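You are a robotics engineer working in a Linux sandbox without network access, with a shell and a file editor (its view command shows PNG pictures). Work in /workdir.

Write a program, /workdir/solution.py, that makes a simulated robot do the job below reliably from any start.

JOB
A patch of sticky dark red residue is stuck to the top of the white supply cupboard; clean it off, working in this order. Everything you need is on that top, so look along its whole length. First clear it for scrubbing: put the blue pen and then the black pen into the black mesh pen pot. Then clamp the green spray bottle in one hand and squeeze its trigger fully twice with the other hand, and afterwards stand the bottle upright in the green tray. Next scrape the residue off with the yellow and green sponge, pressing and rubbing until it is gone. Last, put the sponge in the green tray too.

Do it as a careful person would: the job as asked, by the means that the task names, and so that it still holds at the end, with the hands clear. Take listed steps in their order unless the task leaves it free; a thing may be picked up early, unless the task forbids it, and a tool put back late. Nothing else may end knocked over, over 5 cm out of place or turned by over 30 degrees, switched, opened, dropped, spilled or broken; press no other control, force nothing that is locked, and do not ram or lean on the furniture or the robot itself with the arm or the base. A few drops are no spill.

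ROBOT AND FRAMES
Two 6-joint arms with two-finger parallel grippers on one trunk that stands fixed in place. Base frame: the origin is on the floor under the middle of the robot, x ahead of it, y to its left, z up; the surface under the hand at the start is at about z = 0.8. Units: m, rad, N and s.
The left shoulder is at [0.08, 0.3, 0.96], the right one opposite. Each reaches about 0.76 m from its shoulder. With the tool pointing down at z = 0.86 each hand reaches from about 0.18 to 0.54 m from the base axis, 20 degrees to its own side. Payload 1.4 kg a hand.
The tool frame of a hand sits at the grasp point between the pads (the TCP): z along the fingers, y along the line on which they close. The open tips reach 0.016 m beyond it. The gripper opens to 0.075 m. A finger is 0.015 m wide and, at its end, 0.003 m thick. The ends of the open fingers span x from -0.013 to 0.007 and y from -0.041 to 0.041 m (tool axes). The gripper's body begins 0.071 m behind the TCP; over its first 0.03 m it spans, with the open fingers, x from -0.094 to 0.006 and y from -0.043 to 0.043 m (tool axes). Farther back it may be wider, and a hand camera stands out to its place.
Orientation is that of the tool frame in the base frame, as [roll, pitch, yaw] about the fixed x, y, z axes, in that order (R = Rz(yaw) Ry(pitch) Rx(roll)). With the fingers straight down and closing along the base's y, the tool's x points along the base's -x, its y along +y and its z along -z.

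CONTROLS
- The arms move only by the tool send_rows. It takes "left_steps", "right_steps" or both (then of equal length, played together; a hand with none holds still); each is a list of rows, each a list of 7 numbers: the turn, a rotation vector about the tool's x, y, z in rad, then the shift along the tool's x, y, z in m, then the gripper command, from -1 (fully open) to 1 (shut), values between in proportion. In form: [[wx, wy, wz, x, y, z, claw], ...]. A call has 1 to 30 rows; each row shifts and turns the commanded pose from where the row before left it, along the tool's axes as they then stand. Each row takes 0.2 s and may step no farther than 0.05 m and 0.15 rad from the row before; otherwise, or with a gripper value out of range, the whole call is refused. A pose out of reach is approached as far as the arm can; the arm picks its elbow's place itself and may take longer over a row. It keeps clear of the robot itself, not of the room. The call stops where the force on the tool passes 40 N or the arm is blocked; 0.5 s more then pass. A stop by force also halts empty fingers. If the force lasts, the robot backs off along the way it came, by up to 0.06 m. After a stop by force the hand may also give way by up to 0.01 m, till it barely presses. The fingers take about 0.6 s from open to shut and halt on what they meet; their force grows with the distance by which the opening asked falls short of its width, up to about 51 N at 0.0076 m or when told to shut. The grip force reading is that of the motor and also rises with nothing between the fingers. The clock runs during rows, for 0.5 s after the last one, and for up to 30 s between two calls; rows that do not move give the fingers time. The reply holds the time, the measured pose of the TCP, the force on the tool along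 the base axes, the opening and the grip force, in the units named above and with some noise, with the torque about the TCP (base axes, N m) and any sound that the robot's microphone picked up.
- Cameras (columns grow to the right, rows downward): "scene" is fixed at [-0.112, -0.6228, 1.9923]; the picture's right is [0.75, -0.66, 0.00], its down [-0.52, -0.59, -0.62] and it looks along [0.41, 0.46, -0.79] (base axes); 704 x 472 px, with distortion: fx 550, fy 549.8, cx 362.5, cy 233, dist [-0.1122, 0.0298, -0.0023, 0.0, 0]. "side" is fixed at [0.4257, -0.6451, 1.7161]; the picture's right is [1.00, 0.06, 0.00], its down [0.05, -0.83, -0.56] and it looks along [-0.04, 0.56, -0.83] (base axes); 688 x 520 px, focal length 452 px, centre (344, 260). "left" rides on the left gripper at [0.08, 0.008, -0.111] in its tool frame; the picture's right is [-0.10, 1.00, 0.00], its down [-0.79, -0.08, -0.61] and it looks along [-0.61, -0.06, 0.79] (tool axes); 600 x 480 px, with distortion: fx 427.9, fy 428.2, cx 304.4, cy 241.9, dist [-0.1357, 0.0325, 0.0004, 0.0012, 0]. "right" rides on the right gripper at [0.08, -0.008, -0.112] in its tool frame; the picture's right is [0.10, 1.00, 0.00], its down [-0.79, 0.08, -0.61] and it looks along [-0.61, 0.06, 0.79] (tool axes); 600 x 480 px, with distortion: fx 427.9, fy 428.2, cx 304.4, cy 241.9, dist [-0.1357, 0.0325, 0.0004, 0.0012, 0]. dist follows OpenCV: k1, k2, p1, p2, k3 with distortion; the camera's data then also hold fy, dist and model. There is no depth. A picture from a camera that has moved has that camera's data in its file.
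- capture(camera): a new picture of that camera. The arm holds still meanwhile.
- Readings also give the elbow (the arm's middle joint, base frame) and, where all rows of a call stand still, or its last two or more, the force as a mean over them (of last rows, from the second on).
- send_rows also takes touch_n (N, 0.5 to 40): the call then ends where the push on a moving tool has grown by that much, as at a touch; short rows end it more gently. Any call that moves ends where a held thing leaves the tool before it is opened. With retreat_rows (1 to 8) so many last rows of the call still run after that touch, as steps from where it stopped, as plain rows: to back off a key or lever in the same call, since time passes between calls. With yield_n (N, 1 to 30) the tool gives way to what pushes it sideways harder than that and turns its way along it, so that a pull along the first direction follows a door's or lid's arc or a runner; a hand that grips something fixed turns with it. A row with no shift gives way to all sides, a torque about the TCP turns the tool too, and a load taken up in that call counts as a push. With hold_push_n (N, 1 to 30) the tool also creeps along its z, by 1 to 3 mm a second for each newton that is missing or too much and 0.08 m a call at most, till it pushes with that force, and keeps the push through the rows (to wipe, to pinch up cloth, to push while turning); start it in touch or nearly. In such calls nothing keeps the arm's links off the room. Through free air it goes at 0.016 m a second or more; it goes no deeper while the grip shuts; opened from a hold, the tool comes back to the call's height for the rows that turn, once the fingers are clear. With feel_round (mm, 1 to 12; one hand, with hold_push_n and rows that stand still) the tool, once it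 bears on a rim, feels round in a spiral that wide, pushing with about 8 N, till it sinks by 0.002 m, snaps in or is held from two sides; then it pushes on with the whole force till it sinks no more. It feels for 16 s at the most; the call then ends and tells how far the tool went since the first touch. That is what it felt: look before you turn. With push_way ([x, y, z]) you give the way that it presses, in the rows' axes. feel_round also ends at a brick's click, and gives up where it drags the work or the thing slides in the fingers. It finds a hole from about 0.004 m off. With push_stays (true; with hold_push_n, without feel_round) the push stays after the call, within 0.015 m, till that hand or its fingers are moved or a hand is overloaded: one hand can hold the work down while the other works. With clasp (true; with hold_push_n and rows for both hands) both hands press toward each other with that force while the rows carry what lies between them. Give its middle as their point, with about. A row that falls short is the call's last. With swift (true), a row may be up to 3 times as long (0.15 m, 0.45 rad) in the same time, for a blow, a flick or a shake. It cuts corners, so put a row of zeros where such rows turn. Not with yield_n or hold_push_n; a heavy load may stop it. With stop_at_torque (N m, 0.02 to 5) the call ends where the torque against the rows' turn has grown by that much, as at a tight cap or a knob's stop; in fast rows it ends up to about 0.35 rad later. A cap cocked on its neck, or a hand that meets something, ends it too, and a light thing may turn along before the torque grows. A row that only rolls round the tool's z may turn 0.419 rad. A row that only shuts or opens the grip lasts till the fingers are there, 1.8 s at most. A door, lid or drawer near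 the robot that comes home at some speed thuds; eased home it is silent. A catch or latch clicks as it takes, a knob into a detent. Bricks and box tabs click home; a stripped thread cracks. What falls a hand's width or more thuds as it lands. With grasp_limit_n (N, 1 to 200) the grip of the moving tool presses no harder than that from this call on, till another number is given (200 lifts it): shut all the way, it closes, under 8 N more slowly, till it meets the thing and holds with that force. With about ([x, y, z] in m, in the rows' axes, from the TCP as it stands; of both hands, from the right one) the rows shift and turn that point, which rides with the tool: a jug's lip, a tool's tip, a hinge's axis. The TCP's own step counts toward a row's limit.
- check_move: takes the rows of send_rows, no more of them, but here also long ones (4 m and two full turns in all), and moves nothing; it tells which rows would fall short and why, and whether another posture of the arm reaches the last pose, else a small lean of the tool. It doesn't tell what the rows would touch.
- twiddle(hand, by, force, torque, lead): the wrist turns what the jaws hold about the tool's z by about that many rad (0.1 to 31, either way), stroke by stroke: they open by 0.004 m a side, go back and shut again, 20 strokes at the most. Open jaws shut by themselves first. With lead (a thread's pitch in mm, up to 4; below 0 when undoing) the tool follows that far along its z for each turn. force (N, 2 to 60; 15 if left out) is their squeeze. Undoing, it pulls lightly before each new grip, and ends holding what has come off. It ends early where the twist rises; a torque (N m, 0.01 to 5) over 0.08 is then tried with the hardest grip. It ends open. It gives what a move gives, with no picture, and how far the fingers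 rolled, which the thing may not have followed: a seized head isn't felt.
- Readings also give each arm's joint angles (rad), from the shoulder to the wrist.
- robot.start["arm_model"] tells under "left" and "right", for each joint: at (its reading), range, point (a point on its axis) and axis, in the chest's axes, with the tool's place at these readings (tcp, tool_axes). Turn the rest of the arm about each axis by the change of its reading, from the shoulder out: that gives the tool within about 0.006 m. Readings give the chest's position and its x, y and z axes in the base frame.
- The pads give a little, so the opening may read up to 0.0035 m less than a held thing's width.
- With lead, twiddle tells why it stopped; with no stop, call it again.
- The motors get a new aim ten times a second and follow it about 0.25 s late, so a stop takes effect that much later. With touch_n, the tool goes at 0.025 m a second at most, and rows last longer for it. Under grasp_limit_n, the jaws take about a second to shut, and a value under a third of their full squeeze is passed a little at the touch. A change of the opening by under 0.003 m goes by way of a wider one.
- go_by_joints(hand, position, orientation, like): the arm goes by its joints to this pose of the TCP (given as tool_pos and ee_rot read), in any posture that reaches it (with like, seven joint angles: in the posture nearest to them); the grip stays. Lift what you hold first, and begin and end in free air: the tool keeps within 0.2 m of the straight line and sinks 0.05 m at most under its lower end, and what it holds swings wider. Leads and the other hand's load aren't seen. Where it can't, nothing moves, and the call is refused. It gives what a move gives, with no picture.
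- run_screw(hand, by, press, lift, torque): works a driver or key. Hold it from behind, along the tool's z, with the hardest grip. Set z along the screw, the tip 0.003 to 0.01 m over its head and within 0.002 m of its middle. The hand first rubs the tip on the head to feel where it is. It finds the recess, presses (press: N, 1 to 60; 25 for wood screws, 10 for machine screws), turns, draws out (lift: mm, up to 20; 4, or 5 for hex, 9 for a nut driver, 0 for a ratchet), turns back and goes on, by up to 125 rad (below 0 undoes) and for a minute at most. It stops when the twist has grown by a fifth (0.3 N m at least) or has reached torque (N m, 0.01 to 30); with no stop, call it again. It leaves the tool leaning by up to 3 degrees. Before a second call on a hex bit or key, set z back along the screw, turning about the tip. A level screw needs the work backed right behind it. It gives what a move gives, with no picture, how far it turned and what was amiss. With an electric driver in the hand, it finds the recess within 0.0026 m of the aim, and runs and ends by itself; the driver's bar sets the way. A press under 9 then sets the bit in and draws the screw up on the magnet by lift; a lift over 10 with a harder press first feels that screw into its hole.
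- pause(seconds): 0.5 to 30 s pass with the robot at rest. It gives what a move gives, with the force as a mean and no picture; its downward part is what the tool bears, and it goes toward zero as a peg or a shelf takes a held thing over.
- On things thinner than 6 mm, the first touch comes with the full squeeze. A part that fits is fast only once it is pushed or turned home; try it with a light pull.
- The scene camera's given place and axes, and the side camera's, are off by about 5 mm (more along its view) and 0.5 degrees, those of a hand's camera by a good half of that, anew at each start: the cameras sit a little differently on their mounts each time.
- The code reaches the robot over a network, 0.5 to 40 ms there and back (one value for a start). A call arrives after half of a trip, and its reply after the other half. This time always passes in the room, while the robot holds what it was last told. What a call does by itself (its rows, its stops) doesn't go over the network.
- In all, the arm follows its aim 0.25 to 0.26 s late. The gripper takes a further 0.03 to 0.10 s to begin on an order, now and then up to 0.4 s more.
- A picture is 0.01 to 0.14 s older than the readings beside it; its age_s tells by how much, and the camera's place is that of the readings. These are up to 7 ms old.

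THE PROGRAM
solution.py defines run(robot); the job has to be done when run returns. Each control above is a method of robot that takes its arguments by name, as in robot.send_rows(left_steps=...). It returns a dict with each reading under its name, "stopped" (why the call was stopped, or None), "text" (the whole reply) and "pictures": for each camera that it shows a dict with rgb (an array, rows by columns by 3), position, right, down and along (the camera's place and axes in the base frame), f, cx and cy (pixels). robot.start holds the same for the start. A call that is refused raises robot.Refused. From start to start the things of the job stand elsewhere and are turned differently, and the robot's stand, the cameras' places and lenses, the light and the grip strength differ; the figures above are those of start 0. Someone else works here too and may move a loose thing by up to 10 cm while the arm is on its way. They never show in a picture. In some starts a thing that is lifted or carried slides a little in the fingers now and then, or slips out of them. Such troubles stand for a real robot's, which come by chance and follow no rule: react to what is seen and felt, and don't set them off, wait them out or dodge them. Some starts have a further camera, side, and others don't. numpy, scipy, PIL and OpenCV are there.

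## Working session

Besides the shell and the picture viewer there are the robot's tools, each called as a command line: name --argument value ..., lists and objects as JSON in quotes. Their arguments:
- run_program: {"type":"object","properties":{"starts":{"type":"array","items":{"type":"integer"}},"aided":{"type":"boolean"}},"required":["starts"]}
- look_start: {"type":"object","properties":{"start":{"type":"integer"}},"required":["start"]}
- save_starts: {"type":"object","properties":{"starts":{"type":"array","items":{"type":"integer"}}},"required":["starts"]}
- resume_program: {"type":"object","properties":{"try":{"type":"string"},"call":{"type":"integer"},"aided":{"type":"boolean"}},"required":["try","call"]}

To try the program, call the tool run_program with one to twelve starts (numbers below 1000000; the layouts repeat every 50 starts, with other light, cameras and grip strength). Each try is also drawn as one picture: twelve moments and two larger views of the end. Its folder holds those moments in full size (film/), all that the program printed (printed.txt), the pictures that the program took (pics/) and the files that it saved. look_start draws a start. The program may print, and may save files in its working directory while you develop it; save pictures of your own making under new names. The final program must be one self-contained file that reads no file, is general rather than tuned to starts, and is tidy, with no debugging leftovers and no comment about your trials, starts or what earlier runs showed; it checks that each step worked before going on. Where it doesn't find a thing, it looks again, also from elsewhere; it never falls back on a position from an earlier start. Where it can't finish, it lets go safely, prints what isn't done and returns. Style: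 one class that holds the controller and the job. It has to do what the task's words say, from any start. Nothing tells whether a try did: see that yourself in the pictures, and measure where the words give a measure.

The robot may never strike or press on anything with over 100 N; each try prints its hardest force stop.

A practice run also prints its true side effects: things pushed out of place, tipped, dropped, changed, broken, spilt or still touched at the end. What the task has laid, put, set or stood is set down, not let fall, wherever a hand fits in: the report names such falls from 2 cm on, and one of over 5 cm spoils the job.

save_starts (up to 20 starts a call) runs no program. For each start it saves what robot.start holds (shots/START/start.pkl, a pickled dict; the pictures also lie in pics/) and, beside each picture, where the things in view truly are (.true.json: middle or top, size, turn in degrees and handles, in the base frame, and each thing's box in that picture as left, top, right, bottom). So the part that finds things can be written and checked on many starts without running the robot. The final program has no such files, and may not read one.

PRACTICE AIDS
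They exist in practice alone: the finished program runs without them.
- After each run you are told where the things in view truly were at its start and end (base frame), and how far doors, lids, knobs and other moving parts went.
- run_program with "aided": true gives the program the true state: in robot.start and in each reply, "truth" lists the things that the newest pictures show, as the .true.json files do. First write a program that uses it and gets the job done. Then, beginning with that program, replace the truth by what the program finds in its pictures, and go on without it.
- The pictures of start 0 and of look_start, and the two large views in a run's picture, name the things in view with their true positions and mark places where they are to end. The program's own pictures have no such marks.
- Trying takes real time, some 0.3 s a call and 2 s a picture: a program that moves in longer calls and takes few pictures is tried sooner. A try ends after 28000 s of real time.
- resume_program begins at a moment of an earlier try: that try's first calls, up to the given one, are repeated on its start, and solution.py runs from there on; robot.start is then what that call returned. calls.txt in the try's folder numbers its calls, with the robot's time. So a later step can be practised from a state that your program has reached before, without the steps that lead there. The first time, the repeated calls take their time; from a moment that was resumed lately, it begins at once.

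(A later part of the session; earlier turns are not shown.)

```bash
cd /workdir; ls; wc -l src/*; cat tools/build.sh; cat tools/x_all.py; cat src/a_head.py
```

```text
__pycache__
pics
runs
shots
solution.py
src
start0
tools
view
  424 src/a_head.py
  333 src/b_see.py
  235 src/c_move.py
  572 src/d_job.py
   46 src/z_dev.py
 1610 total
#!/bin/bash
cd /workdir
if [ "$1" = final ]; then cat src/[a-y]_*.py > solution.py; else cat src/[a-y]_*.py src/z_dev.py $1 > solution.py; fi
python3 -m py_compile solution.py
def _main(c):
    c.work()
    c.glance()
"""Clear the cupboard top, work the spray bottle and scrub off the residue.

Things are found by fitting the outlines of simple solid models to the pictures. One
Kalman filter holds their places together with the errors of the arms and cameras, so
every look both locates a thing and calibrates the hand that is about to take it.
Poses are 4x4 matrices in the base frame; most helpers also take stacks of them.
"""
from itertools import chain
from types import SimpleNamespace

import cv2
import numpy as np
from scipy.spatial.transform import Rotation

TOP = 0.8                                   # height of the cupboard top
AREA = np.array([[0.24, -0.56], [0.80, 0.44]])  # where things are looked for
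EASY = (0.41, 0.48)                         # how far ahead things are put down in passing
SIDES = {'left': 1.0, 'right': -1.0}
OTHER = {'left': 'right', 'right': 'left'}
FULL_OPENING, PEN_OPENING = 0.075, 0.03
TRIES = 8                                   # attempts at each step of the job
PRESS = 6.0                                 # N with which the sponge is pressed on

# Uncertainties of a pose: three of its turn (rad) and three of its place (m).
ANYWHERE = (0.002, 0.002, 0.5, 0.05, 0.05, 0.0005)
NUDGED = (0.002, 0.002, 0.15, 0.015, 0.015, 0.0005)
GRIPPED = (0.03, 0.05, 0.03, 0.004, 0.002, 0.004)
SLIPPED = (0.03, 0.2, 0.03, 0.012, 0.002, 0.012)
LEANING = (0.1, 0.1, 0.1, 0.006, 0.006, 0.004)


def require(condition, trouble):
    if not condition:
        raise RuntimeError(trouble)


# ---------------------------------------------------------------- poses

def turn(axis, angle):
    """A turn about x, y or z (axis 0, 1 or 2)."""
    pose = np.tile(np.eye(4), np.shape(angle) + (1, 1))
    i, j = (axis + 1) % 3, (axis + 2) % 3
    pose[..., i, i] = pose[..., j, j] = np.cos(angle)
    pose[..., j, i] = np.sin(angle)
    pose[..., i, j] = -pose[..., j, i]
    return pose


def shift(x, y, z):
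    offset = np.stack(np.broadcast_arrays(x, y, z), -1)
    pose = np.tile(np.eye(4), offset.shape[:-1] + (1, 1))
    pose[..., :3, 3] = offset
    return pose


def pose_of(twist):
    """The pose given by a rotation vector and a shift."""
    twist = np.array(twist, float)
    pose = shift(twist[..., 3], twist[..., 4], twist[..., 5])
    rotation = Rotation.from_rotvec(twist[..., :3].reshape(-1, 3)).as_matrix()
    pose[..., :3, :3] = rotation.reshape(twist.shape[:-1] + (3, 3))
    return pose


def between(start, end):
    """The rotation vector and shift that lead from one pose to another, in the first one's axes."""
    pose = np.linalg.inv(start) @ end
    rotation = Rotation.from_matrix(pose[..., :3, :3].reshape(-1, 3, 3)).as_rotvec()
    return np.concatenate([rotation.reshape(pose.shape[:-2] + (3,)), pose[..., :3, 3]], -1)


def carry(pose, points):
    """Points, taken from a pose's own frame into the frame it is given in."""
    return np.asarray(points) @ np.swapaxes(pose[..., :3, :3], -1, -2) + pose[..., None, :3, 3]


def moved(before, after):
    """Whether two poses of a thing differ by more than the errors of seeing it."""
    change = between(before, after)
    return np.linalg.norm(change[:3]) > 0.25 or np.linalg.norm(change[3:]) > 0.025


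def resting(pose, height):
    """A pose set level at this height."""
    return shift(*pose[:2, 3], height) @ turn(2, heading(pose))


def pointing(origins, directions):
    """Poses whose x axes lie along these directions."""
    x, y, z = np.moveaxis(directions, -1, 0)
    return shift(*np.moveaxis(origins, -1, 0)) @ turn(2, np.arctan2(y, x)) @ turn(1, np.arctan2(-z, np.hypot(x, y)))


def heading(pose):
    return np.arctan2(pose[..., 1, 0], pose[..., 0, 0])


def wrap(angle):
    return (angle + np.pi) % (2 * np.pi) - np.pi


# ---------------------------------------------------------------- the arms

LOWEST = np.array([-2.0, -1.536, 0.55, -1.536, -1.536, -2.059])
HIGHEST = np.array([2.0, 2.059, 3.054, 1.536, 1.536, 2.059])
UPPER_ARM, FOREARM, KINK, WRIST = 0.264, np.hypot(0.245, 0.06), np.arctan2(0.06, 0.245), 0.074
TCP = shift(0.044, 0, 0.1663)
STIFFNESS = np.array([80, 80, 80, 10, 10, 10])                     # N m per rad
FRICTION = np.array([0.003, 0.004, 0.006, 0.005, 0.003, 0.003])    # how far a joint trails its command
NO_LOAD = np.zeros((2, 3))
PARKED = np.array([1.2, -0.5, 1.7, 1.0, 0, 0])


def arm_base(hand):
    return shift(0.06, 0.3 * SIDES[hand], 0.96)


def arm_frames(base, q):
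    """The frames of upper arm, forearm, wrist, palm and tool."""
    upper = base @ turn(2, q[..., 0]) @ shift(0.02, 0, 0) @ turn(1, q[..., 1])
    fore = upper @ shift(0, 0, UPPER_ARM) @ turn(1, q[..., 2])
    wrist = fore @ shift(-0.06, 0, 0.245) @ turn(1, q[..., 3])
    palm = wrist @ shift(0, 0, WRIST) @ turn(0, q[..., 4])
    return [upper, fore, wrist, palm, palm @ turn(2, q[..., 5]) @ TCP]


def forward(hand, q):
    return arm_frames(arm_base(hand), q)[-1]


def inverse(hand, pose):
    """The elbow-up joint angles for a tool pose; out of reach they pass the elbow's limit."""
    palm = np.linalg.inv(arm_base(hand)) @ pose @ np.linalg.inv(TCP)
    swing = np.arctan2(palm[..., 1, 3], palm[..., 0, 3])
    palm = turn(2, -swing) @ palm
    pitch = wrap(np.arctan2(palm[..., 0, 2], palm[..., 2, 2]) - 2.3) + 2.3
    out = palm[..., 0, 3] - 0.02 - WRIST * np.sin(pitch)
    up = palm[..., 2, 3] - WRIST * np.cos(pitch)
    cosine = (out ** 2 + up ** 2 - UPPER_ARM ** 2 - FOREARM ** 2) / (2 * UPPER_ARM * FOREARM)
    bend = np.arccos(np.clip(cosine, -1, 1))
    shoulder = np.arctan2(out, up) - np.arctan2(FOREARM * np.sin(bend), UPPER_ARM + FOREARM * np.cos(bend))
    return np.stack([swing, shoulder, bend + KINK, pitch - shoulder - bend - KINK,
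                     np.arcsin(np.clip(-palm[..., 1, 2], -1, 1)),
                     np.arctan2(palm[..., 1, 0], palm[..., 1, 1])], -1)


def slack(q):
    """How far the joints are from their nearest limit."""
    return np.minimum(q - LOWEST, HIGHEST - q).min(-1)


# Spheres (x, y, z, radius) that cover the robot, each in the frame of its link.
LINK_SPHERES = [np.array([(0, 0, z, 0.042) for z in (0.05, 0.1, 0.15, 0.2)] + [(0, 0, 0.264, 0.052)]),
                np.array([(-0.04, 0, 0.02, 0.045)] + [(-0.06, 0, z, 0.038) for z in (0.06, 0.11, 0.16, 0.2)]
                         + [(-0.06, 0, 0.245, 0.046)]),
                np.array([(-0.03, 0, 0.03, 0.04), (-0.066, 0, 0.074, 0.044)]),
                np.array([(0, 0, 0, 0.038)])]
PALM_SPHERES = np.array([(x, y, -0.084, 0.019) for x in (-0.01, -0.044, -0.078) for y in (-0.028, 0, 0.028)]
                        + [(x, 0, -0.123, 0.011) for x in (0, 0.02, 0.04, 0.06)]
                        + [(-0.044, 0, -0.115, 0.034), (-0.044, 0, -0.145, 0.034),
                           (-0.08, 0, -0.112, 0.022), (0.087, 0, -0.121, 0.024)])
FINGER_SPHERES = np.array([(-0.001, 0.002, 0.01, 0.007), (-0.002, 0.003, 0, 0.007), (-0.013, 0.003, -0.003, 0.007),
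                           (-0.003, 0.006, -0.014, 0.009), (-0.021, 0.006, -0.015, 0.009)]
                          + [(x, 0.009, -0.032, 0.011) for x in (-0.005, -0.022, -0.039)]
                          + [(x, 0.013, -0.055, 0.015) for x in (-0.008, -0.032, -0.056, -0.08)])
BEFORE_FINGERS = sum(map(len, LINK_SPHERES)) + len(PALM_SPHERES)
TRUNK_SPHERES = np.array([(-0.04, 0, z, 0.04) for z in np.arange(0.9, 1.5, 0.05)])


def hand_spheres(opening):
    finger = FINGER_SPHERES + (0, opening / 2, 0, 0)
    return np.vstack([PALM_SPHERES, finger, finger * (1, -1, 1, 1)])


# ---------------------------------------------------------------- shapes of things

GREEN, YELLOW, ORANGE, BLUE, DARK, PLAIN = range(6)
# Hue range (degrees) and least saturation of each colour, in white-balanced log ratios.
HUES = [(184, 246, 0.28), (262, 290, 0.42), (274, 312, 0.5), (104, 162, 0.23)]


def drum(*levels):
    """Corner points of a solid with elliptic sections, each (z, half length, half width)."""
    angles = np.linspace(0, 2 * np.pi, 24, endpoint=False)
    return np.vstack([np.c_[a * np.cos(angles), b * np.sin(angles), np.full(24, z)] for z, a, b in levels])


def rod(start, end, radius):
    return drum(*[(x, radius, radius) for x in np.linspace(start, end, 4)])[::3, [2, 0, 1]]


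def slab(length, width, bottom, top, rounding):
    angles = np.radians([a + b for a in (0, 90, 180, 270) for b in (1, 30, 60, 89)])
    rim = np.c_[np.cos(angles), np.sin(angles)]
    rim = np.sign(rim) * (length / 2 - rounding, width / 2 - rounding) + rounding * rim
    rim = np.vstack([rim, np.linspace(rim[3::4], np.roll(rim, -4, 0)[::4], 6)[1:-1].reshape(-1, 2)])
    return np.vstack([np.c_[rim, np.full(len(rim), z)] for z in (bottom, top)])


def plate(width, *profile):
    """Corner points of a solid with the given (x, z) profile."""
    return np.array([(x, y, z) for x, z in profile for y in (-width / 2, width / 2)])


def kind(parts, grain, symmetry, hull=None, clear=()):
    """A sort of thing: its convex coloured parts, the first being the one it is searched by; the
    grain of that search; the turn in degrees after which it looks the same; its hull, if it is
    see-through; and points beside it that are never dark."""
    return SimpleNamespace(parts=parts, grain=grain, turns=np.radians(np.arange(0, symmetry, 7.5)),
                           cover=parts if hull is None else [(DARK, hull)], clear=np.reshape(clear, (-1, 3)))


def gripper(opening):
    """The gripper as its own camera sees it."""
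    sections = np.array([[(0.005, 0, z), (0.005, thick, z), (back, 0, z), (back, thick / 3, z)]
                         for z, thick, back in ((0.0155, 0.003, -0.004), (0.009, 0.0045, -0.0115),
                                                (-0.012, 0.0085, -0.026), (-0.05, 0.0245, -0.053),
                                                (-0.064, 0.026, -0.062))]) + (0, opening / 2, 0)
    fingers = [(DARK, piece.reshape(-1, 3) * (1, side, 1))
               for side in (-1, 1) for piece in (sections[:3], sections[2:])]
    return kind(fingers + [(PLAIN, slab(0.024, 0.124, -0.085, -0.06, 0.002))], 0.001, 360)


PEN_ENDS = [(x, 0, 0) for x in (-0.095, -0.078, 0.078, 0.095)]
THINGS = {
    'tray': kind([(GREEN, slab(0.2, 0.26, 0, 0.05, 0.002))], 0.01, 180),
    'bottle': kind([(GREEN, drum((0.001, 0.038, 0.024), (0.008, 0.041, 0.026), (0.082, 0.041, 0.026),
                                (0.096, 0.037, 0.024), (0.143, 0.0135, 0.0135))),
                    (GREEN, drum((0.143, 0.013, 0.013), (0.164, 0.013, 0.013))),
                    (ORANGE, drum((0.164, 0.016, 0.016), (0.183, 0.016, 0.016))),
                    (ORANGE, drum((0.183, 0.01, 0.01), (0.195, 0.01, 0.01))),
                    (ORANGE, plate(0.014, (0.044, 0.207), (0.058, 0.207), (0.058, 0.222), (0.044, 0.222))),
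                    (ORANGE, plate(0.012, (0.033, 0.195), (0.041, 0.195), (0.0465, 0.175), (0.0385, 0.175))),
                    (ORANGE, plate(0.012, (0.0385, 0.175), (0.0465, 0.175), (0.044, 0.157), (0.038, 0.157))),
                    (PLAIN, plate(0.026, (-0.041, 0.195), (0.044, 0.195), (0.044, 0.225), (-0.035, 0.225))),
                    (PLAIN, plate(0.024, (-0.041, 0.195), (-0.018, 0.195), (-0.034, 0.183), (-0.041, 0.185)))],
                   0.004, 360),
    'sponge': kind([(GREEN, slab(0.09, 0.06, 0.024, 0.0315, 0.008)), (YELLOW, slab(0.09, 0.06, 0.001, 0.024, 0.008))],
                   0.004, 180),
    'wiper': kind([(BLUE, slab(0.112, 0.05, 0.006, 0.0275, 0.004))], 0.004, 180),
    'pot': kind([(DARK, drum((0, 0.039, 0.039), (0.008, 0.039, 0.039))),
                 (DARK, drum((0.093, 0.04, 0.04), (0.098, 0.04, 0.04)))],
                0.003, 1, drum((0, 0.04, 0.04), (0.098, 0.04, 0.04))),
    'blue pen': kind([(BLUE, rod(-0.061, 0.02, 0.0048)), (DARK, rod(0.02, 0.053, 0.005))], 0.0035, 360),
    'black pen': kind([(DARK, rod(-0.057, 0.057, 0.0049))], 0.0035, 180, clear=PEN_ENDS),
}
TUFT = [(DARK, drum((0.098, 0.04, 0.04), (0.135, 0.056, 0.056)))]   # where pens may stick out of the pot

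TRAY_WALLS = np.array([[(0.1, 0.13, 0), (0.094, -0.13, 0.05)], [(0.1, 0.13, 0), (-0.1, 0.124, 0.05)]])

# Spheres (x, y, z, radius) round the things that are carried.
BULK = {'pen': [(x, 0, 0, 0.006) for x in np.linspace(-0.065, 0.065, 9)],
        'sponge': [(x, y, 0.016, 0.017) for x in (-0.032, 0, 0.032) for y in (-0.017, 0.017)],
        'bottle': [(x, 0, z, 0.027) for x in (-0.017, 0.017) for z in (0.024, 0.055, 0.09)]
        + [(x, 0, 0.21, 0.016) for x in (-0.028, 0, 0.025, 0.045)] + [(0, 0, 0.135, 0.022), (0, 0, 0.172, 0.017)]}


def block(pose, corners, rounded=False):
    """The box round some points as an obstacle: its inverse pose, half sizes and corner radius."""
    low, high = np.min(corners, 0), np.max(corners, 0)
    radius = min(high[:2] - low[:2]) / 2 * rounded
    return np.linalg.inv(pose @ shift(*(low + high) / 2)), (high - low) / 2 - (radius, radius, 0), radius


def gaps(points, blocks):
    """The distance of each point from the nearest block."""
    poses, halves, radii = (np.array(column, np.float32) for column in zip(*blocks))
    flat = np.reshape(points, (-1, 3)).T.astype(np.float32)
    x, y, z = (np.abs(poses[:, k, :3] @ flat + poses[:, k, 3:]) - halves[:, k, None] for k in range(3))

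    def corner(a, b):
        return np.sqrt(np.maximum(a, 0) ** 2 + np.maximum(b, 0) ** 2) + np.minimum(np.maximum(a, b), 0)

    return corner(corner(x, y) - radii[:, None], z).min(0).reshape(np.shape(points)[:-1])


# ---------------------------------------------------------------- pictures

def camera_pose(picture):
    return np.vstack([np.transpose([picture[key] for key in ('right', 'down', 'along', 'position')]), (0, 0, 0, 1)])


def ramp(value, low, high):
    return np.clip((value - low) / (high - low), 0, 1)


def colour_maps(rgb):
    """How well each pixel of a white-balanced picture matches each colour, from 0 to 1."""
    smooth = cv2.GaussianBlur(rgb, (0, 0), 0.7)
    red, green, blue = np.moveaxis(np.log(smooth + 0.04), -1, 0)
    hue = np.degrees(np.arctan2(green - blue, green - red)) + 180
    saturation = np.hypot(red - green, blue - green)
    maps = [ramp(hue, low - 4, low + 4) * ramp(hue, high + 4, high - 4) * ramp(saturation, least - 0.1, least + 0.1)
            for low, high, least in HUES]
    darkness = np.interp(smooth.max(-1), (0.08, 0.3, 0.6), (1.3, 0.7, 0))
    maps.append(darkness * (1 - np.max([maps[GREEN], maps[BLUE]], 0)))
    return np.array(maps, np.float32)


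def project(view, points):
    """The pixels of points given in the camera's frame."""
    return view.centre + view.focal * points[..., :2] / np.maximum(points[..., 2:], 1e-3)


def sample(image, pixels):
    """Interpolated values of an image at a table of pixels; NaN outside it."""
    return cv2.remap(image, pixels.astype(np.float32), None, cv2.INTER_LINEAR, borderValue=(np.nan,) * 4)


def lookup(maps, colours, pixels):
    columns = np.clip(np.rint(pixels[..., 0]), 0, maps.shape[2] - 1).astype(int)
    rows = np.clip(np.rint(pixels[..., 1]), 0, maps.shape[1] - 1).astype(int)
    return maps[colours, rows, columns]


def silhouettes(view, parts, pose):
    """For each part in front of the camera, far ones first: depth, colour, outline points and their pixels."""
    found = []
    for colour, corners in parts:
        points = carry(pose, corners)
        ahead = points[:, 2] > np.maximum(0.01, 0.25 * np.abs(points[:, :2]).max(1))
        if ahead.sum() >= 4:
            pixels = project(view, points[ahead]).astype(np.float32)
            hull = cv2.convexHull(pixels, returnPoints=False)[:, 0]
            depth = np.linalg.norm(points.mean(0))
            found.append((depth, colour, corners[ahead][hull], pixels[hull]))
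    return sorted(found, key=lambda part: -part[0])


def fill(image, pixels, value):
    cv2.fillConvexPoly(image, np.rint(pixels * 8).astype(np.int32), value, shift=3)


def outline(view, parts, pose, spacing):
    """Points on the colour borders of a thing at a pose in the camera's frame, with their outward normals."""
    shapes = silhouettes(view, parts, pose)
    label = np.zeros((1,) + view.rgb.shape[:2], np.uint8)
    points, normals, owners = [np.zeros((0, 3))], [np.zeros((0, 2))], [np.zeros(0, int)]
    for number, (_, colour, corners, pixels) in enumerate(shapes, 1):
        fill(label[0], pixels, number)
        sides = np.roll(pixels, -1, 0) - pixels
        lengths = np.linalg.norm(sides, axis=1) + 1e-6
        ends = np.cumsum(lengths)
        if colour != PLAIN:
            along = np.arange(spacing / 2, ends[-1], max(spacing, ends[-1] / 150))
            side = np.searchsorted(ends, along)
            share = 1 - (ends[side] - along) / lengths[side]
            points.append(corners[side] + share[:, None] * (np.roll(corners, -1, 0) - corners)[side])
            normals.append(sides[side, ::-1] * (1, -1) / lengths[side, None])
            owners.append(np.full(len(side), number))
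    points, normals, owners = map(np.concatenate, (points, normals, owners))
    pixels = project(view, carry(pose, points))
    colours = np.array([-1] + [shape[1] for shape in shapes])
    inner, outer = (lookup(label, 0, pixels + step * normals) for step in (-1, 2.5))
    keep = (inner <= owners) & ((colours[outer] != colours[owners]) | (outer == owners))
    return SimpleNamespace(points=points[keep], pixels=pixels[keep], normals=normals[keep],
                           colours=colours[owners][keep], count=int(keep.sum()))


def sideways(radius, step):
    """A grid of shifts across a camera's view, short ones first."""
    steps = np.arange(-int(radius / step), int(radius / step) + 1) * step
    shifts = np.stack(np.meshgrid(steps, steps, 0), -1).reshape(-1, 3)
    return shifts[np.argsort(np.linalg.norm(shifts, axis=1))]


def best_shift(view, maps, thing, pose, shifts):
    """Of these shifts of a pose in the camera's frame, the one that lays the outline best on its colours."""
    grain = max(thing.grain * view.focal / max(carry(pose, thing.parts[0][1])[:, 2].mean(), 0.08), 1.5)
    rim = outline(view, thing.parts, pose, 2.5 * grain)
    if rim.count < 5:
        return SimpleNamespace(score=0, pose=pose, grain=grain)
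    pixels = project(view, carry(pose, rim.points) + shifts[:, None])
    inner, outer = (lookup(maps, rim.colours, pixels + side * grain * rim.normals) for side in (-1, 1))
    scores = np.nan_to_num(inner - outer, nan=0.1).mean(1)
    beyond = lookup(maps, DARK, project(view, carry(pose, thing.clear) + shifts[:, None]))
    scores -= 0.2 * np.nan_to_num(beyond, nan=0.2).sum(1)
    return SimpleNamespace(score=scores.max(), pose=shift(*shifts[scores.argmax()]) @ pose, grain=grain)


def edges(view, maps, rim, reach, unit=1.0):
    """How many pixels along each normal the matching edge lies (NaN if none), and which points are in sight."""
    steps = np.arange(-reach - 2, reach + 3)
    pixels = rim.pixels[:, None] + unit * steps[:, None] * rim.normals[:, None]
    member = lookup(maps, rim.colours[:, None], pixels)
    contrast = member[:, :-4] - member[:, 4:]
    rgb = sample(view.rgb, pixels)
    slope = np.nan_to_num(np.linalg.norm(rgb[:, 2:] - rgb[:, :-2], axis=-1))
    score = slope[:, 1:-1] * (contrast > 0.25) * np.nan_to_num(contrast) / (1 + (steps[2:-2] / reach) ** 2)
    best, rows = score.argmax(1), np.arange(rim.count)
    before, peak, after = (slope[rows, best + k] for k in range(3))
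    fine = np.clip((after - before) / np.maximum(4 * peak - 2 * before - 2 * after, 1e-6), -1, 1)
    return np.where(score[rows, best] > 0, unit * (best - reach + fine), np.nan), ~np.isnan(contrast[:, reach])


def fit_outline(view, maps, parts, prior, spread, pose, reach):
    """Refine a pose in the camera's frame on the picture's edges, given a prior pose and its covariance."""
    prior_weight = np.linalg.inv(spread)
    unit = np.clip(0.0006 * view.focal / np.linalg.norm(carry(pose, parts[0][1]).mean(0)), 1, 2.5)
    for reach in np.rint(np.geomspace(max(reach / unit, 3), 3, 7)).astype(int):
        rim = outline(view, parts, pose, 3)
        if rim.count < 10:
            return None
        offsets, in_sight = edges(view, maps, rim, reach, unit)
        x, y, z = carry(pose, rim.points).T
        slopes = np.c_[rim.normals, -(rim.normals[:, 0] * x + rim.normals[:, 1] * y) / z] @ pose[:3, :3]
        slopes = np.c_[np.cross(rim.points, slopes), slopes] * view.focal / z[:, None]
        noise = np.hypot(0.8, 0.0006 * view.focal / z)
        found = ~np.isnan(offsets)
        offsets, step = np.nan_to_num(offsets), np.zeros(6)
        for scale in unit * reach / np.arange(1, 4):
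            weights = found / noise ** 2 / (1 + ((offsets - slopes @ step) / np.maximum(scale, noise)) ** 2) ** 2
            weights *= min(1, 25 / max(found.sum(), 1))
            weight = slopes.T * weights @ slopes + prior_weight
            step = np.linalg.solve(weight, slopes.T * weights @ offsets - prior_weight @ between(prior, pose))
        pose = pose @ pose_of(step)
    errors = np.where(found, np.abs(offsets - slopes @ step), np.inf)
    support, rough = ((errors < limit).sum() / max((in_sight | (errors < limit)).sum(), 10)
                      for limit in (1.3 * noise, np.maximum(1.3 * noise, 0.003 * view.focal / z)))
    change = between(prior, pose)
    return SimpleNamespace(pose=pose, spread=np.linalg.inv(weight), surprise=change @ prior_weight @ change,
                           support=support, rough=rough, seen=in_sight.mean(), count=in_sight.sum())
```

```bash
cd /workdir; cat src/b_see.py
```

```text
class Cleaner:
    """The controller of both arms, and the job."""

    def __init__(self, robot):
        self.robot, self.reply = robot, robot.start
        self.cameras = [name for name in ('scene', 'side') if name in robot.start['pictures']]
        self.command = {hand: self.reading(hand) for hand in SIDES}
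        self.target = {hand: self.joints(hand) for hand in SIDES}
        self.opening = {hand: FULL_OPENING for hand in SIDES}
        self.load = {hand: NO_LOAD for hand in SIDES}             # the force the hand exerts, and where
        self.trim = {hand: np.zeros(6) for hand in SIDES}
        self.drift = {hand: np.zeros(6) for hand in SIDES}        # the way each joint last moved
        self.holder = {}      # name: the hand that holds the thing
        self.places = {}      # name: the pose that its estimate is counted from, in the tool frame if held
        self.mount = {hand: np.linalg.inv(self.reading(hand)) @ camera_pose(robot.start['pictures'][hand])
                      for hand in SIDES}
        self.white = {}
        self.view = None
        self.potted, self.squeezes, self.residue = [], 0, None
        self.last_look = dict(self.target)
        self.viewpoints, self.tried = [], []
        self.failures, self.fingertips, self.back = 0, 0.0, 0.0
        self.rng = np.random.default_rng(0)
        degree = np.radians(1)
        spreads = {name: [1.0] * 6 for name in THINGS}
        spreads.update({camera: [0.4 * degree] * 3 + [0.004, 0.004, 0.008] for camera in self.cameras})
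        for hand in SIDES:
            spreads[hand, 'joints'] = degree * np.array([0.7, 2.2, 2.5, 2.8, 1.5, 2.0])
            spreads[hand, 'flex'] = [degree] * 3
            spreads[hand, 'base'] = [0.5 * degree] * 3 + [0.003] * 3
            spreads[hand, 'tool'] = [0.7 * degree] * 3 + [0.004] * 3
            spreads[hand, 'play'] = [0.45 * degree] * 3 + [0.0025] * 3
        ends = np.cumsum([len(spread) for spread in spreads.values()])
        self.slot = {key: slice(end - len(spreads[key]), end) for key, end in zip(spreads, ends)}
        self.variances = np.concatenate(list(spreads.values())) ** 2
        self.state, self.covariance = np.zeros(ends[-1]), np.diag(self.variances)

    # ------------------------------------------------------------ what is known

    def joints(self, hand):
        q, sign = self.reply[hand + '_joint angles'], -SIDES[hand]
        return np.array([sign * q[0], q[1], q[3], q[4], sign * (q[5] - np.pi / 2), sign * q[6]])

    def reading(self, hand):
        rotation = Rotation.from_euler('xyz', self.reply[hand + '_ee_rot']).as_rotvec()
        return pose_of([*rotation, *self.reply[hand + '_tool_pos']])

    def nearness(self, hand, q):
        """How much of the play seen at the hand's last look still holds at these joint angles."""
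        return np.exp(-np.linalg.norm(q - self.last_look[hand], axis=-1) / 1.2)

    def frames(self, hand, q, state=None):
        """Where the links truly are when the motors read these angles."""
        state = self.state if state is None else state
        offsets, flex, base, tool, play = (state[..., self.slot[hand, part]]
                                           for part in ('joints', 'flex', 'base', 'tool', 'play'))
        levers = np.sin(np.cumsum(q[..., 1:4], -1) - (0, KINK, 0)) @ [[0.5, 0, 0], [0.35, 0.7, 0], [0.15, 0.3, 1]]
        bent = q + offsets + (flex * levers) @ np.eye(6)[1:4]
        frames = arm_frames(arm_base(hand) @ pose_of(base), bent)
        return frames[:-1] + [frames[-1] @ pose_of(tool + play * self.nearness(hand, q)[..., None])]

    def tool(self, hand):
        return self.frames(hand, self.joints(hand))[-1]

    def pose(self, name, state=None):
        state = self.state if state is None else state
        origin = shift(*self.places[name][:3, 3])
        pose = origin @ pose_of(state[..., self.slot[name]]) @ np.linalg.inv(origin) @ self.places[name]
        hand = self.holder.get(name)
        return self.frames(hand, self.joints(hand), state)[-1] @ pose if hand else pose

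    def in_hand(self, name):
        return np.linalg.inv(self.tool(self.holder[name])) @ self.pose(name)

    def assume(self, name, pose, spread=ANYWHERE):
        """Start a thing's estimate afresh, this uncertain in turn and place."""
        slot = self.slot[name]
        self.places[name], self.state[slot] = pose, 0
        self.covariance[slot] = self.covariance[:, slot] = 0
        self.covariance[slot, slot] = np.diag(np.square(spread))

    def memory(self):
        return dict(self.places), self.state.copy(), self.covariance.copy()

    def solids(self, skip=()):
        """The name, pose and convex parts of each known thing but these."""
        solids = [(name, self.pose(name), THINGS[name].cover) for name in self.places]
        solids += [('tuft', self.pose('pot'), TUFT)] if self.potted else []
        return [solid for solid in solids if solid[0] not in skip]

    def wall(self):
        """The wall lies no nearer than the backs of the things that have stood before it."""
        if 'tray' not in self.places:
            return AREA[1, 0]
        return max(self.back, *(carry(pose, parts[0][1])[:, 0].max() for name, pose, parts in self.solids()
                                if name in ('tray', 'pot')))

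    def in_tray(self, name, margin=0.0):
        """Whether a thing's middle is within the tray's walls, or this much beyond them."""
        place = carry(np.linalg.inv(self.pose('tray')), self.pose(name)[None, :3, 3])[0]
        return (np.abs(place[:2]) < np.array([0.094, 0.124]) + margin).all()

    def at_rest(self, name):
        """The pose that a thing has when it rests on what is under it."""
        return resting(self.pose(name), TOP + 0.003 * self.in_tray(name) + 0.005 * ('pen' in name))

    def spheres(self, hand, q, extra=None):
        """Centres and radii of the spheres round an arm, its hand and any further ones in the tool frame."""
        groups = LINK_SPHERES + [hand_spheres(self.opening[hand]) if extra is None else extra]
        centres = [carry(frame, group[:, :3]) for frame, group in zip(self.frames(hand, q), groups)]
        return np.concatenate(centres, -2), np.concatenate([group[:, 3] for group in groups])

    # ------------------------------------------------------------ seeing

    def eye(self, view, state=None):
        """The true pose of the camera that took a view."""
        state = self.state if state is None else state
        if view.camera in SIDES:
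            return self.frames(view.camera, self.joints(view.camera), state)[-1] @ self.mount[view.camera]
        return view.given @ pose_of(state[..., self.slot[view.camera]])

    def capture(self, camera):
        """A new picture, freed of lens distortion and colour cast."""
        picture = self.robot.capture(camera=camera)['pictures'][camera]
        view = SimpleNamespace(camera=camera, given=camera_pose(picture), rgb=np.array(picture['rgb'], np.float32),
                               focal=picture['f'], centre=np.array([picture['cx'], picture['cy']]))
        if picture.get('dist') is not None:
            view.focal *= 0.93
            lens, ideal = (np.array([[fx, 0, picture['cx']], [0, fy, picture['cy']], [0, 0, 1]])
                           for fx, fy in ((picture['f'], picture.get('fy', picture['f'])), (view.focal, view.focal)))
            source = cv2.initUndistortRectifyMap(lens, np.array(picture['dist'], float), None, ideal,
                                                 view.rgb.shape[1::-1], cv2.CV_32FC2)[0]
            view.rgb = sample(view.rgb, source)
        view.rgb[[0, -1]] = view.rgb[:, [0, -1]] = np.nan
        first = camera not in self.white
        for hand in SIDES:
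            keep, slot = self.nearness(hand, self.joints(hand)), self.slot[hand, 'play']
            self.state[slot] *= keep
            self.covariance[slot] *= keep
            self.covariance[:, slot] *= keep
            self.covariance[slot, slot] += np.diag((1 - keep ** 2) * self.variances[slot])
            self.last_look[hand] = self.joints(hand)
        top = sample(view.rgb, self.top_pixels(view, np.mgrid[0.33:0.7:0.01, -0.42:0.32:0.01].T)).reshape(-1, 3)
        top = top[~np.isnan(top[:, 0])]
        if first or len(top) > 1000:
            top = top if len(top) > 50 else np.nan_to_num(view.rgb).reshape(-1, 3)
            self.white[camera] = np.median(top[top.sum(1) >= np.percentile(top.sum(1), 80)], 0)
        view.rgb /= self.white[camera]
        view.maps = colour_maps(view.rgb)
        if first and camera in SIDES:
            self.fit_mount(view)
        return view

    def fit_mount(self, view):
        """Correct where a hand's camera sits by the fingers that it sees."""
        prior = np.linalg.inv(self.mount[view.camera])
        fingers = gripper(self.reply[view.camera + '_opening'])
        start = best_shift(view, view.maps, fingers, prior, sideways(0.008, 0.0007)).pose
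        spread = np.diag(np.square([0.004] * 3 + [0.002] * 3))
        fit = fit_outline(view, view.maps, fingers.parts, prior, spread, start, 10)
        if fit and fit.support > 0.4:
            self.mount[view.camera] = np.linalg.inv(fit.pose)

    def top_pixels(self, view, xy, height=TOP):
        """The pixels at which a view shows these points of a level plane."""
        points = np.concatenate([xy, np.full(xy.shape[:-1] + (1,), height)], -1)
        return project(view, carry(np.linalg.inv(self.eye(view)), points))

    def cover(self, view, skip=()):
        """Depth and colour, pixel by pixel, of the robot and of the known things but these."""
        to_camera = np.linalg.inv(self.eye(view))
        shapes = []
        for name, pose, parts in self.solids(skip):
            shapes += [(depth + 10 * (name == 'tray'), colour, pixels)
                       for depth, colour, _, pixels in silhouettes(view, parts, to_camera @ pose)]
        balls = [TRUNK_SPHERES] + [np.column_stack(self.spheres(hand, self.joints(hand)))
                                   for hand in SIDES if hand != view.camera]
        balls = np.vstack(balls)
        centres = carry(to_camera, balls[:, :3])
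        discs = carry(pointing(centres, centres), balls[:, 3, None, None] * rod(0, 0, 1.05)[:8])
        shapes += [(np.linalg.norm(disc[0]), DARK, project(view, disc)) for disc in discs if disc[:, 2].min() > 0.02]
        if view.camera in SIDES:
            parts = gripper(self.reply[view.camera + '_opening']).parts
            shapes += [(0, DARK, part[3]) for part in silhouettes(view, parts, np.linalg.inv(self.mount[view.camera]))]
        depths = np.full(view.rgb.shape[:2], 99, np.float32)
        colours = np.full(view.rgb.shape[:2], PLAIN, np.uint8)
        for depth, colour, pixels in sorted(shapes, key=lambda shape: -shape[0]):
            fill(depths, pixels, float(depth))
            fill(colours, pixels, colour)
        return cv2.erode(depths, np.ones((5, 5))), colours

    def evidence(self, view, name, depth):
        """The colour maps without what hides a thing at this depth or looks like it."""
        depths, colours = self.cover(view, (name, 'pot', 'tuft') if name in ('pot', *self.potted) else (name,))
        maps = view.maps.copy()
        for colour in {part[0] for part in THINGS[name].parts} - {PLAIN}:
            alike = cv2.dilate((colours == colour).astype(np.uint8), np.ones((5, 5)))
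            maps[colour, (depths < depth) | (alike > 0)] = np.nan
        return maps

    def expect(self, view, name):
        """A thing's pose in the camera's frame, its covariance, and the filter's gain for it."""
        states = self.state + np.vstack([np.zeros(len(self.state)), 1e-5 * np.eye(len(self.state))])
        poses = np.linalg.inv(self.eye(view, states)) @ self.pose(name, states)
        slopes = between(poses[0], poses[1:]).T / 1e-5
        spread = slopes @ self.covariance @ slopes.T + np.diag(np.square([0.002] * 3 + [0.0004] * 3))
        return poses[0], spread, self.covariance @ slopes.T @ np.linalg.inv(spread)

    def absorb(self, view, name, fit):
        """Update the filter with a fitted pose."""
        prior, spread, gain = self.expect(view, name)
        self.state += gain @ between(prior, fit.pose)
        self.state += gain @ between(np.linalg.inv(self.eye(view)) @ self.pose(name), fit.pose)
        self.covariance -= gain @ (spread - fit.spread) @ gain.T

    def refit(self, view, name, maps):
        """The best fit of a thing within the uncertainty of its estimate, or None."""
        thing = THINGS[name]
        prior, spread, _ = self.expect(view, name)
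        radius = np.clip(3 * np.sqrt(np.linalg.eigvalsh(spread[3:, 3:])[-1]), 0.01, 0.07)
        guess = best_shift(view, maps, thing, prior, sideways(radius, 0.7 * thing.grain))
        fits = [fit_outline(view, maps, thing.parts, prior, spread, pose, 2 * guess.grain)
                for pose in (prior, guess.pose)]
        fits = [fit for fit in fits if fit and fit.count >= 15 and fit.seen > 0.15 and fit.surprise < 30]
        return max(fits, key=lambda fit: fit.support - fit.surprise / 200, default=None)

    def rivals(self, name):
        """Other poses that a thing may have, how uncertain, and how much better they must fit to be believed."""
        if name in self.holder:
            return [(self.in_hand(name), SLIPPED, 0.2)]
        middle = shift(THINGS[name].parts[0][1][:, 0].mean(), 0, 0)
        flipped = self.pose(name) @ middle @ turn(2, np.pi) @ np.linalg.inv(middle)
        return [(self.pose(name), NUDGED, 0.2)] + [(flipped, NUDGED, 0.1)] * (name in ('bottle', 'blue pen'))

    def track(self, view, name):
        """Look for a thing at and near its estimate: True if seen, False if missing, None if out of sight."""
        pose = np.linalg.inv(self.eye(view)) @ self.pose(name)
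        maps = self.evidence(view, name, np.linalg.norm(carry(pose, THINGS[name].parts[0][1]).mean(0)))
        rim = outline(view, THINGS[name].parts, pose, 3)
        in_sight = ~np.isnan(lookup(maps, rim.colours, rim.pixels))
        if in_sight.sum() < max(15, 0.15 * rim.count):
            return None
        fit, kept = self.refit(view, name, maps), self.memory()
        support = fit.support if fit else 0
        for other, spread, lead in self.rivals(name):
            if support < 1 - lead:
                self.assume(name, other, spread)
                rival = self.refit(view, name, maps)
                if rival and rival.support > max(support + lead, 0.7) and rival.seen > 0.35:
                    fit, support, kept = rival, rival.support, self.memory()
        self.places, self.state, self.covariance = kept
        if support > 0.55 or (fit and fit.rough > 0.75):
            self.absorb(view, name, fit)
            return True
        if best_shift(view, maps, THINGS[name], pose, np.zeros((1, 3))).score > 0.1 + 0.5 * in_sight.mean():
            return True
        return False if in_sight.mean() > 0.5 else None

    def guesses(self, view, name, maps):
        """Rough poses at which a view may show a thing resting on the top."""
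        thing, eye = THINGS[name], self.eye(view)
        colour, corners = thing.parts[0]
        middle, lift = corners.mean(0), TOP - min(corners[:, 2].min(), 0)
        (near, right), (far, left) = AREA
        grid = np.mgrid[near:far:thing.grain, right:left:thing.grain].T
        shown = sample(maps[colour], self.top_pixels(view, grid, lift + middle[2])) > 0.5
        shown = cv2.dilate(shown.astype(np.uint8), np.ones((3, 3) if 'pen' in name else (9, 9)))
        points = grid[(shown > 0) & (grid[..., 0] < self.wall() + (-0.03 if 'pen' in name else 0.05))]
        cells = np.floor(points / 0.2) @ (1, 100)
        found = []
        for cell in np.unique(cells):
            centre = points[cells == cell].mean(0)
            shifts = (points[cells == cell] - centre) @ eye[:2, :3]
            poses = np.linalg.inv(eye) @ shift(*centre, lift) @ turn(2, thing.turns) @ shift(*-middle[:2], 0)
            found += [best_shift(view, maps, thing, pose, shifts) for pose in poses]
        return [guess for guess in found if guess.score > 0.3]

    def adopt(self, view, name, maps, guesses, spread, least):
        """Fit the best of these guesses, and start the thing's estimate afresh if one has enough support."""
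        saved, eye, found = self.memory(), self.eye(view), []
        for guess in sorted(guesses, key=lambda guess: -guess.score)[:5]:
            self.assume(name, eye @ guess.pose, spread)
            prior, covariance, _ = self.expect(view, name)
            fit = fit_outline(view, maps, THINGS[name].parts, prior, covariance, prior, 3 * guess.grain)
            if fit and fit.seen > 0.55 and fit.support > least and fit.surprise < 25:
                found.append((guess.score + fit.support, eye @ guess.pose, fit))
        self.places, self.state, self.covariance = saved
        if found:
            _, pose, fit = max(found, key=lambda entry: entry[0])
            self.assume(name, pose, spread)
            self.absorb(view, name, fit)
        return bool(found)

    def search(self, view, name):
        """Look for a thing all over the top."""
        maps = self.evidence(view, name, 9)
        return self.adopt(view, name, maps, self.guesses(view, name, maps), ANYWHERE, 0.68)

    def search_pot(self, view, name):
        """Look for a pen that leans in the pot, and start its estimate afresh if it is there."""
        thing, eye = THINGS[name], self.eye(view)
        maps = self.evidence(view, name, 0.05)
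        ring = drum((0, 1, 1))
        feet = np.vstack([0.03 * ring[::2], 0.015 * ring[::4], [(0, 0, 0)]])[:, None] + (0, 0, 0.004)
        ways = 0.032 * ring + (0, 0, 0.098) - feet
        ways /= np.linalg.norm(ways, axis=-1, keepdims=True)
        middles = self.pose('pot')[:3, 3] + feet + 0.066 * ways
        poses = pointing(middles, ways * np.sign(self.pose(name)[2, 0])).reshape(-1, 4, 4)
        guesses = [best_shift(view, maps, thing, pose, np.zeros((1, 3))) for pose in np.linalg.inv(eye) @ poses]
        return self.adopt(view, name, maps, guesses, LEANING, 0.45)

    def look(self, camera, wanted=()):
        """Take a picture and update all it shows; the names of the things seen."""
        self.view = view = self.capture(camera)
        names = [name for name in THINGS if name not in self.potted and (name != 'sponge' or name not in self.holder)]
        found = {name: self.track(view, name) for name in names if name in self.places}
        for name in names:
            if name not in self.holder and (found.get(name, False) is False or (name in wanted and not found[name])):
                found[name] = self.search(view, name)
        return {name for name in found if found[name]}

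    def redness(self, grid, step):
        """How much redder than its surroundings the last view shows the top at each point; NaN where hidden."""
        pixels = self.top_pixels(self.view, grid)
        rgb, depths = sample(self.view.rgb, pixels), sample(self.cover(self.view)[0], pixels)
        margin = np.ones((int(0.012 / step) | 1,) * 2)
        shown = cv2.erode(((depths > 50) & ~np.isnan(rgb[..., 0])).astype(np.uint8), margin) > 0
        logs = np.log(cv2.GaussianBlur(np.nan_to_num(rgb), (0, 0), 1.2) + 0.04)
        tints = []
        for tint in (logs[..., 0] - logs[..., 1], logs[..., 1] - logs[..., 2]):
            tint = np.where(shown, tint, np.median(tint[shown]) if shown.any() else 0)
            tints.append(tint - (cv2.medianBlur(np.clip(500 * tint + 128, 0, 255).astype(np.uint8), 51) - 127.5) / 500)
        return np.where(shown, tints[0] - np.maximum(tints[1], 0), np.nan)
```

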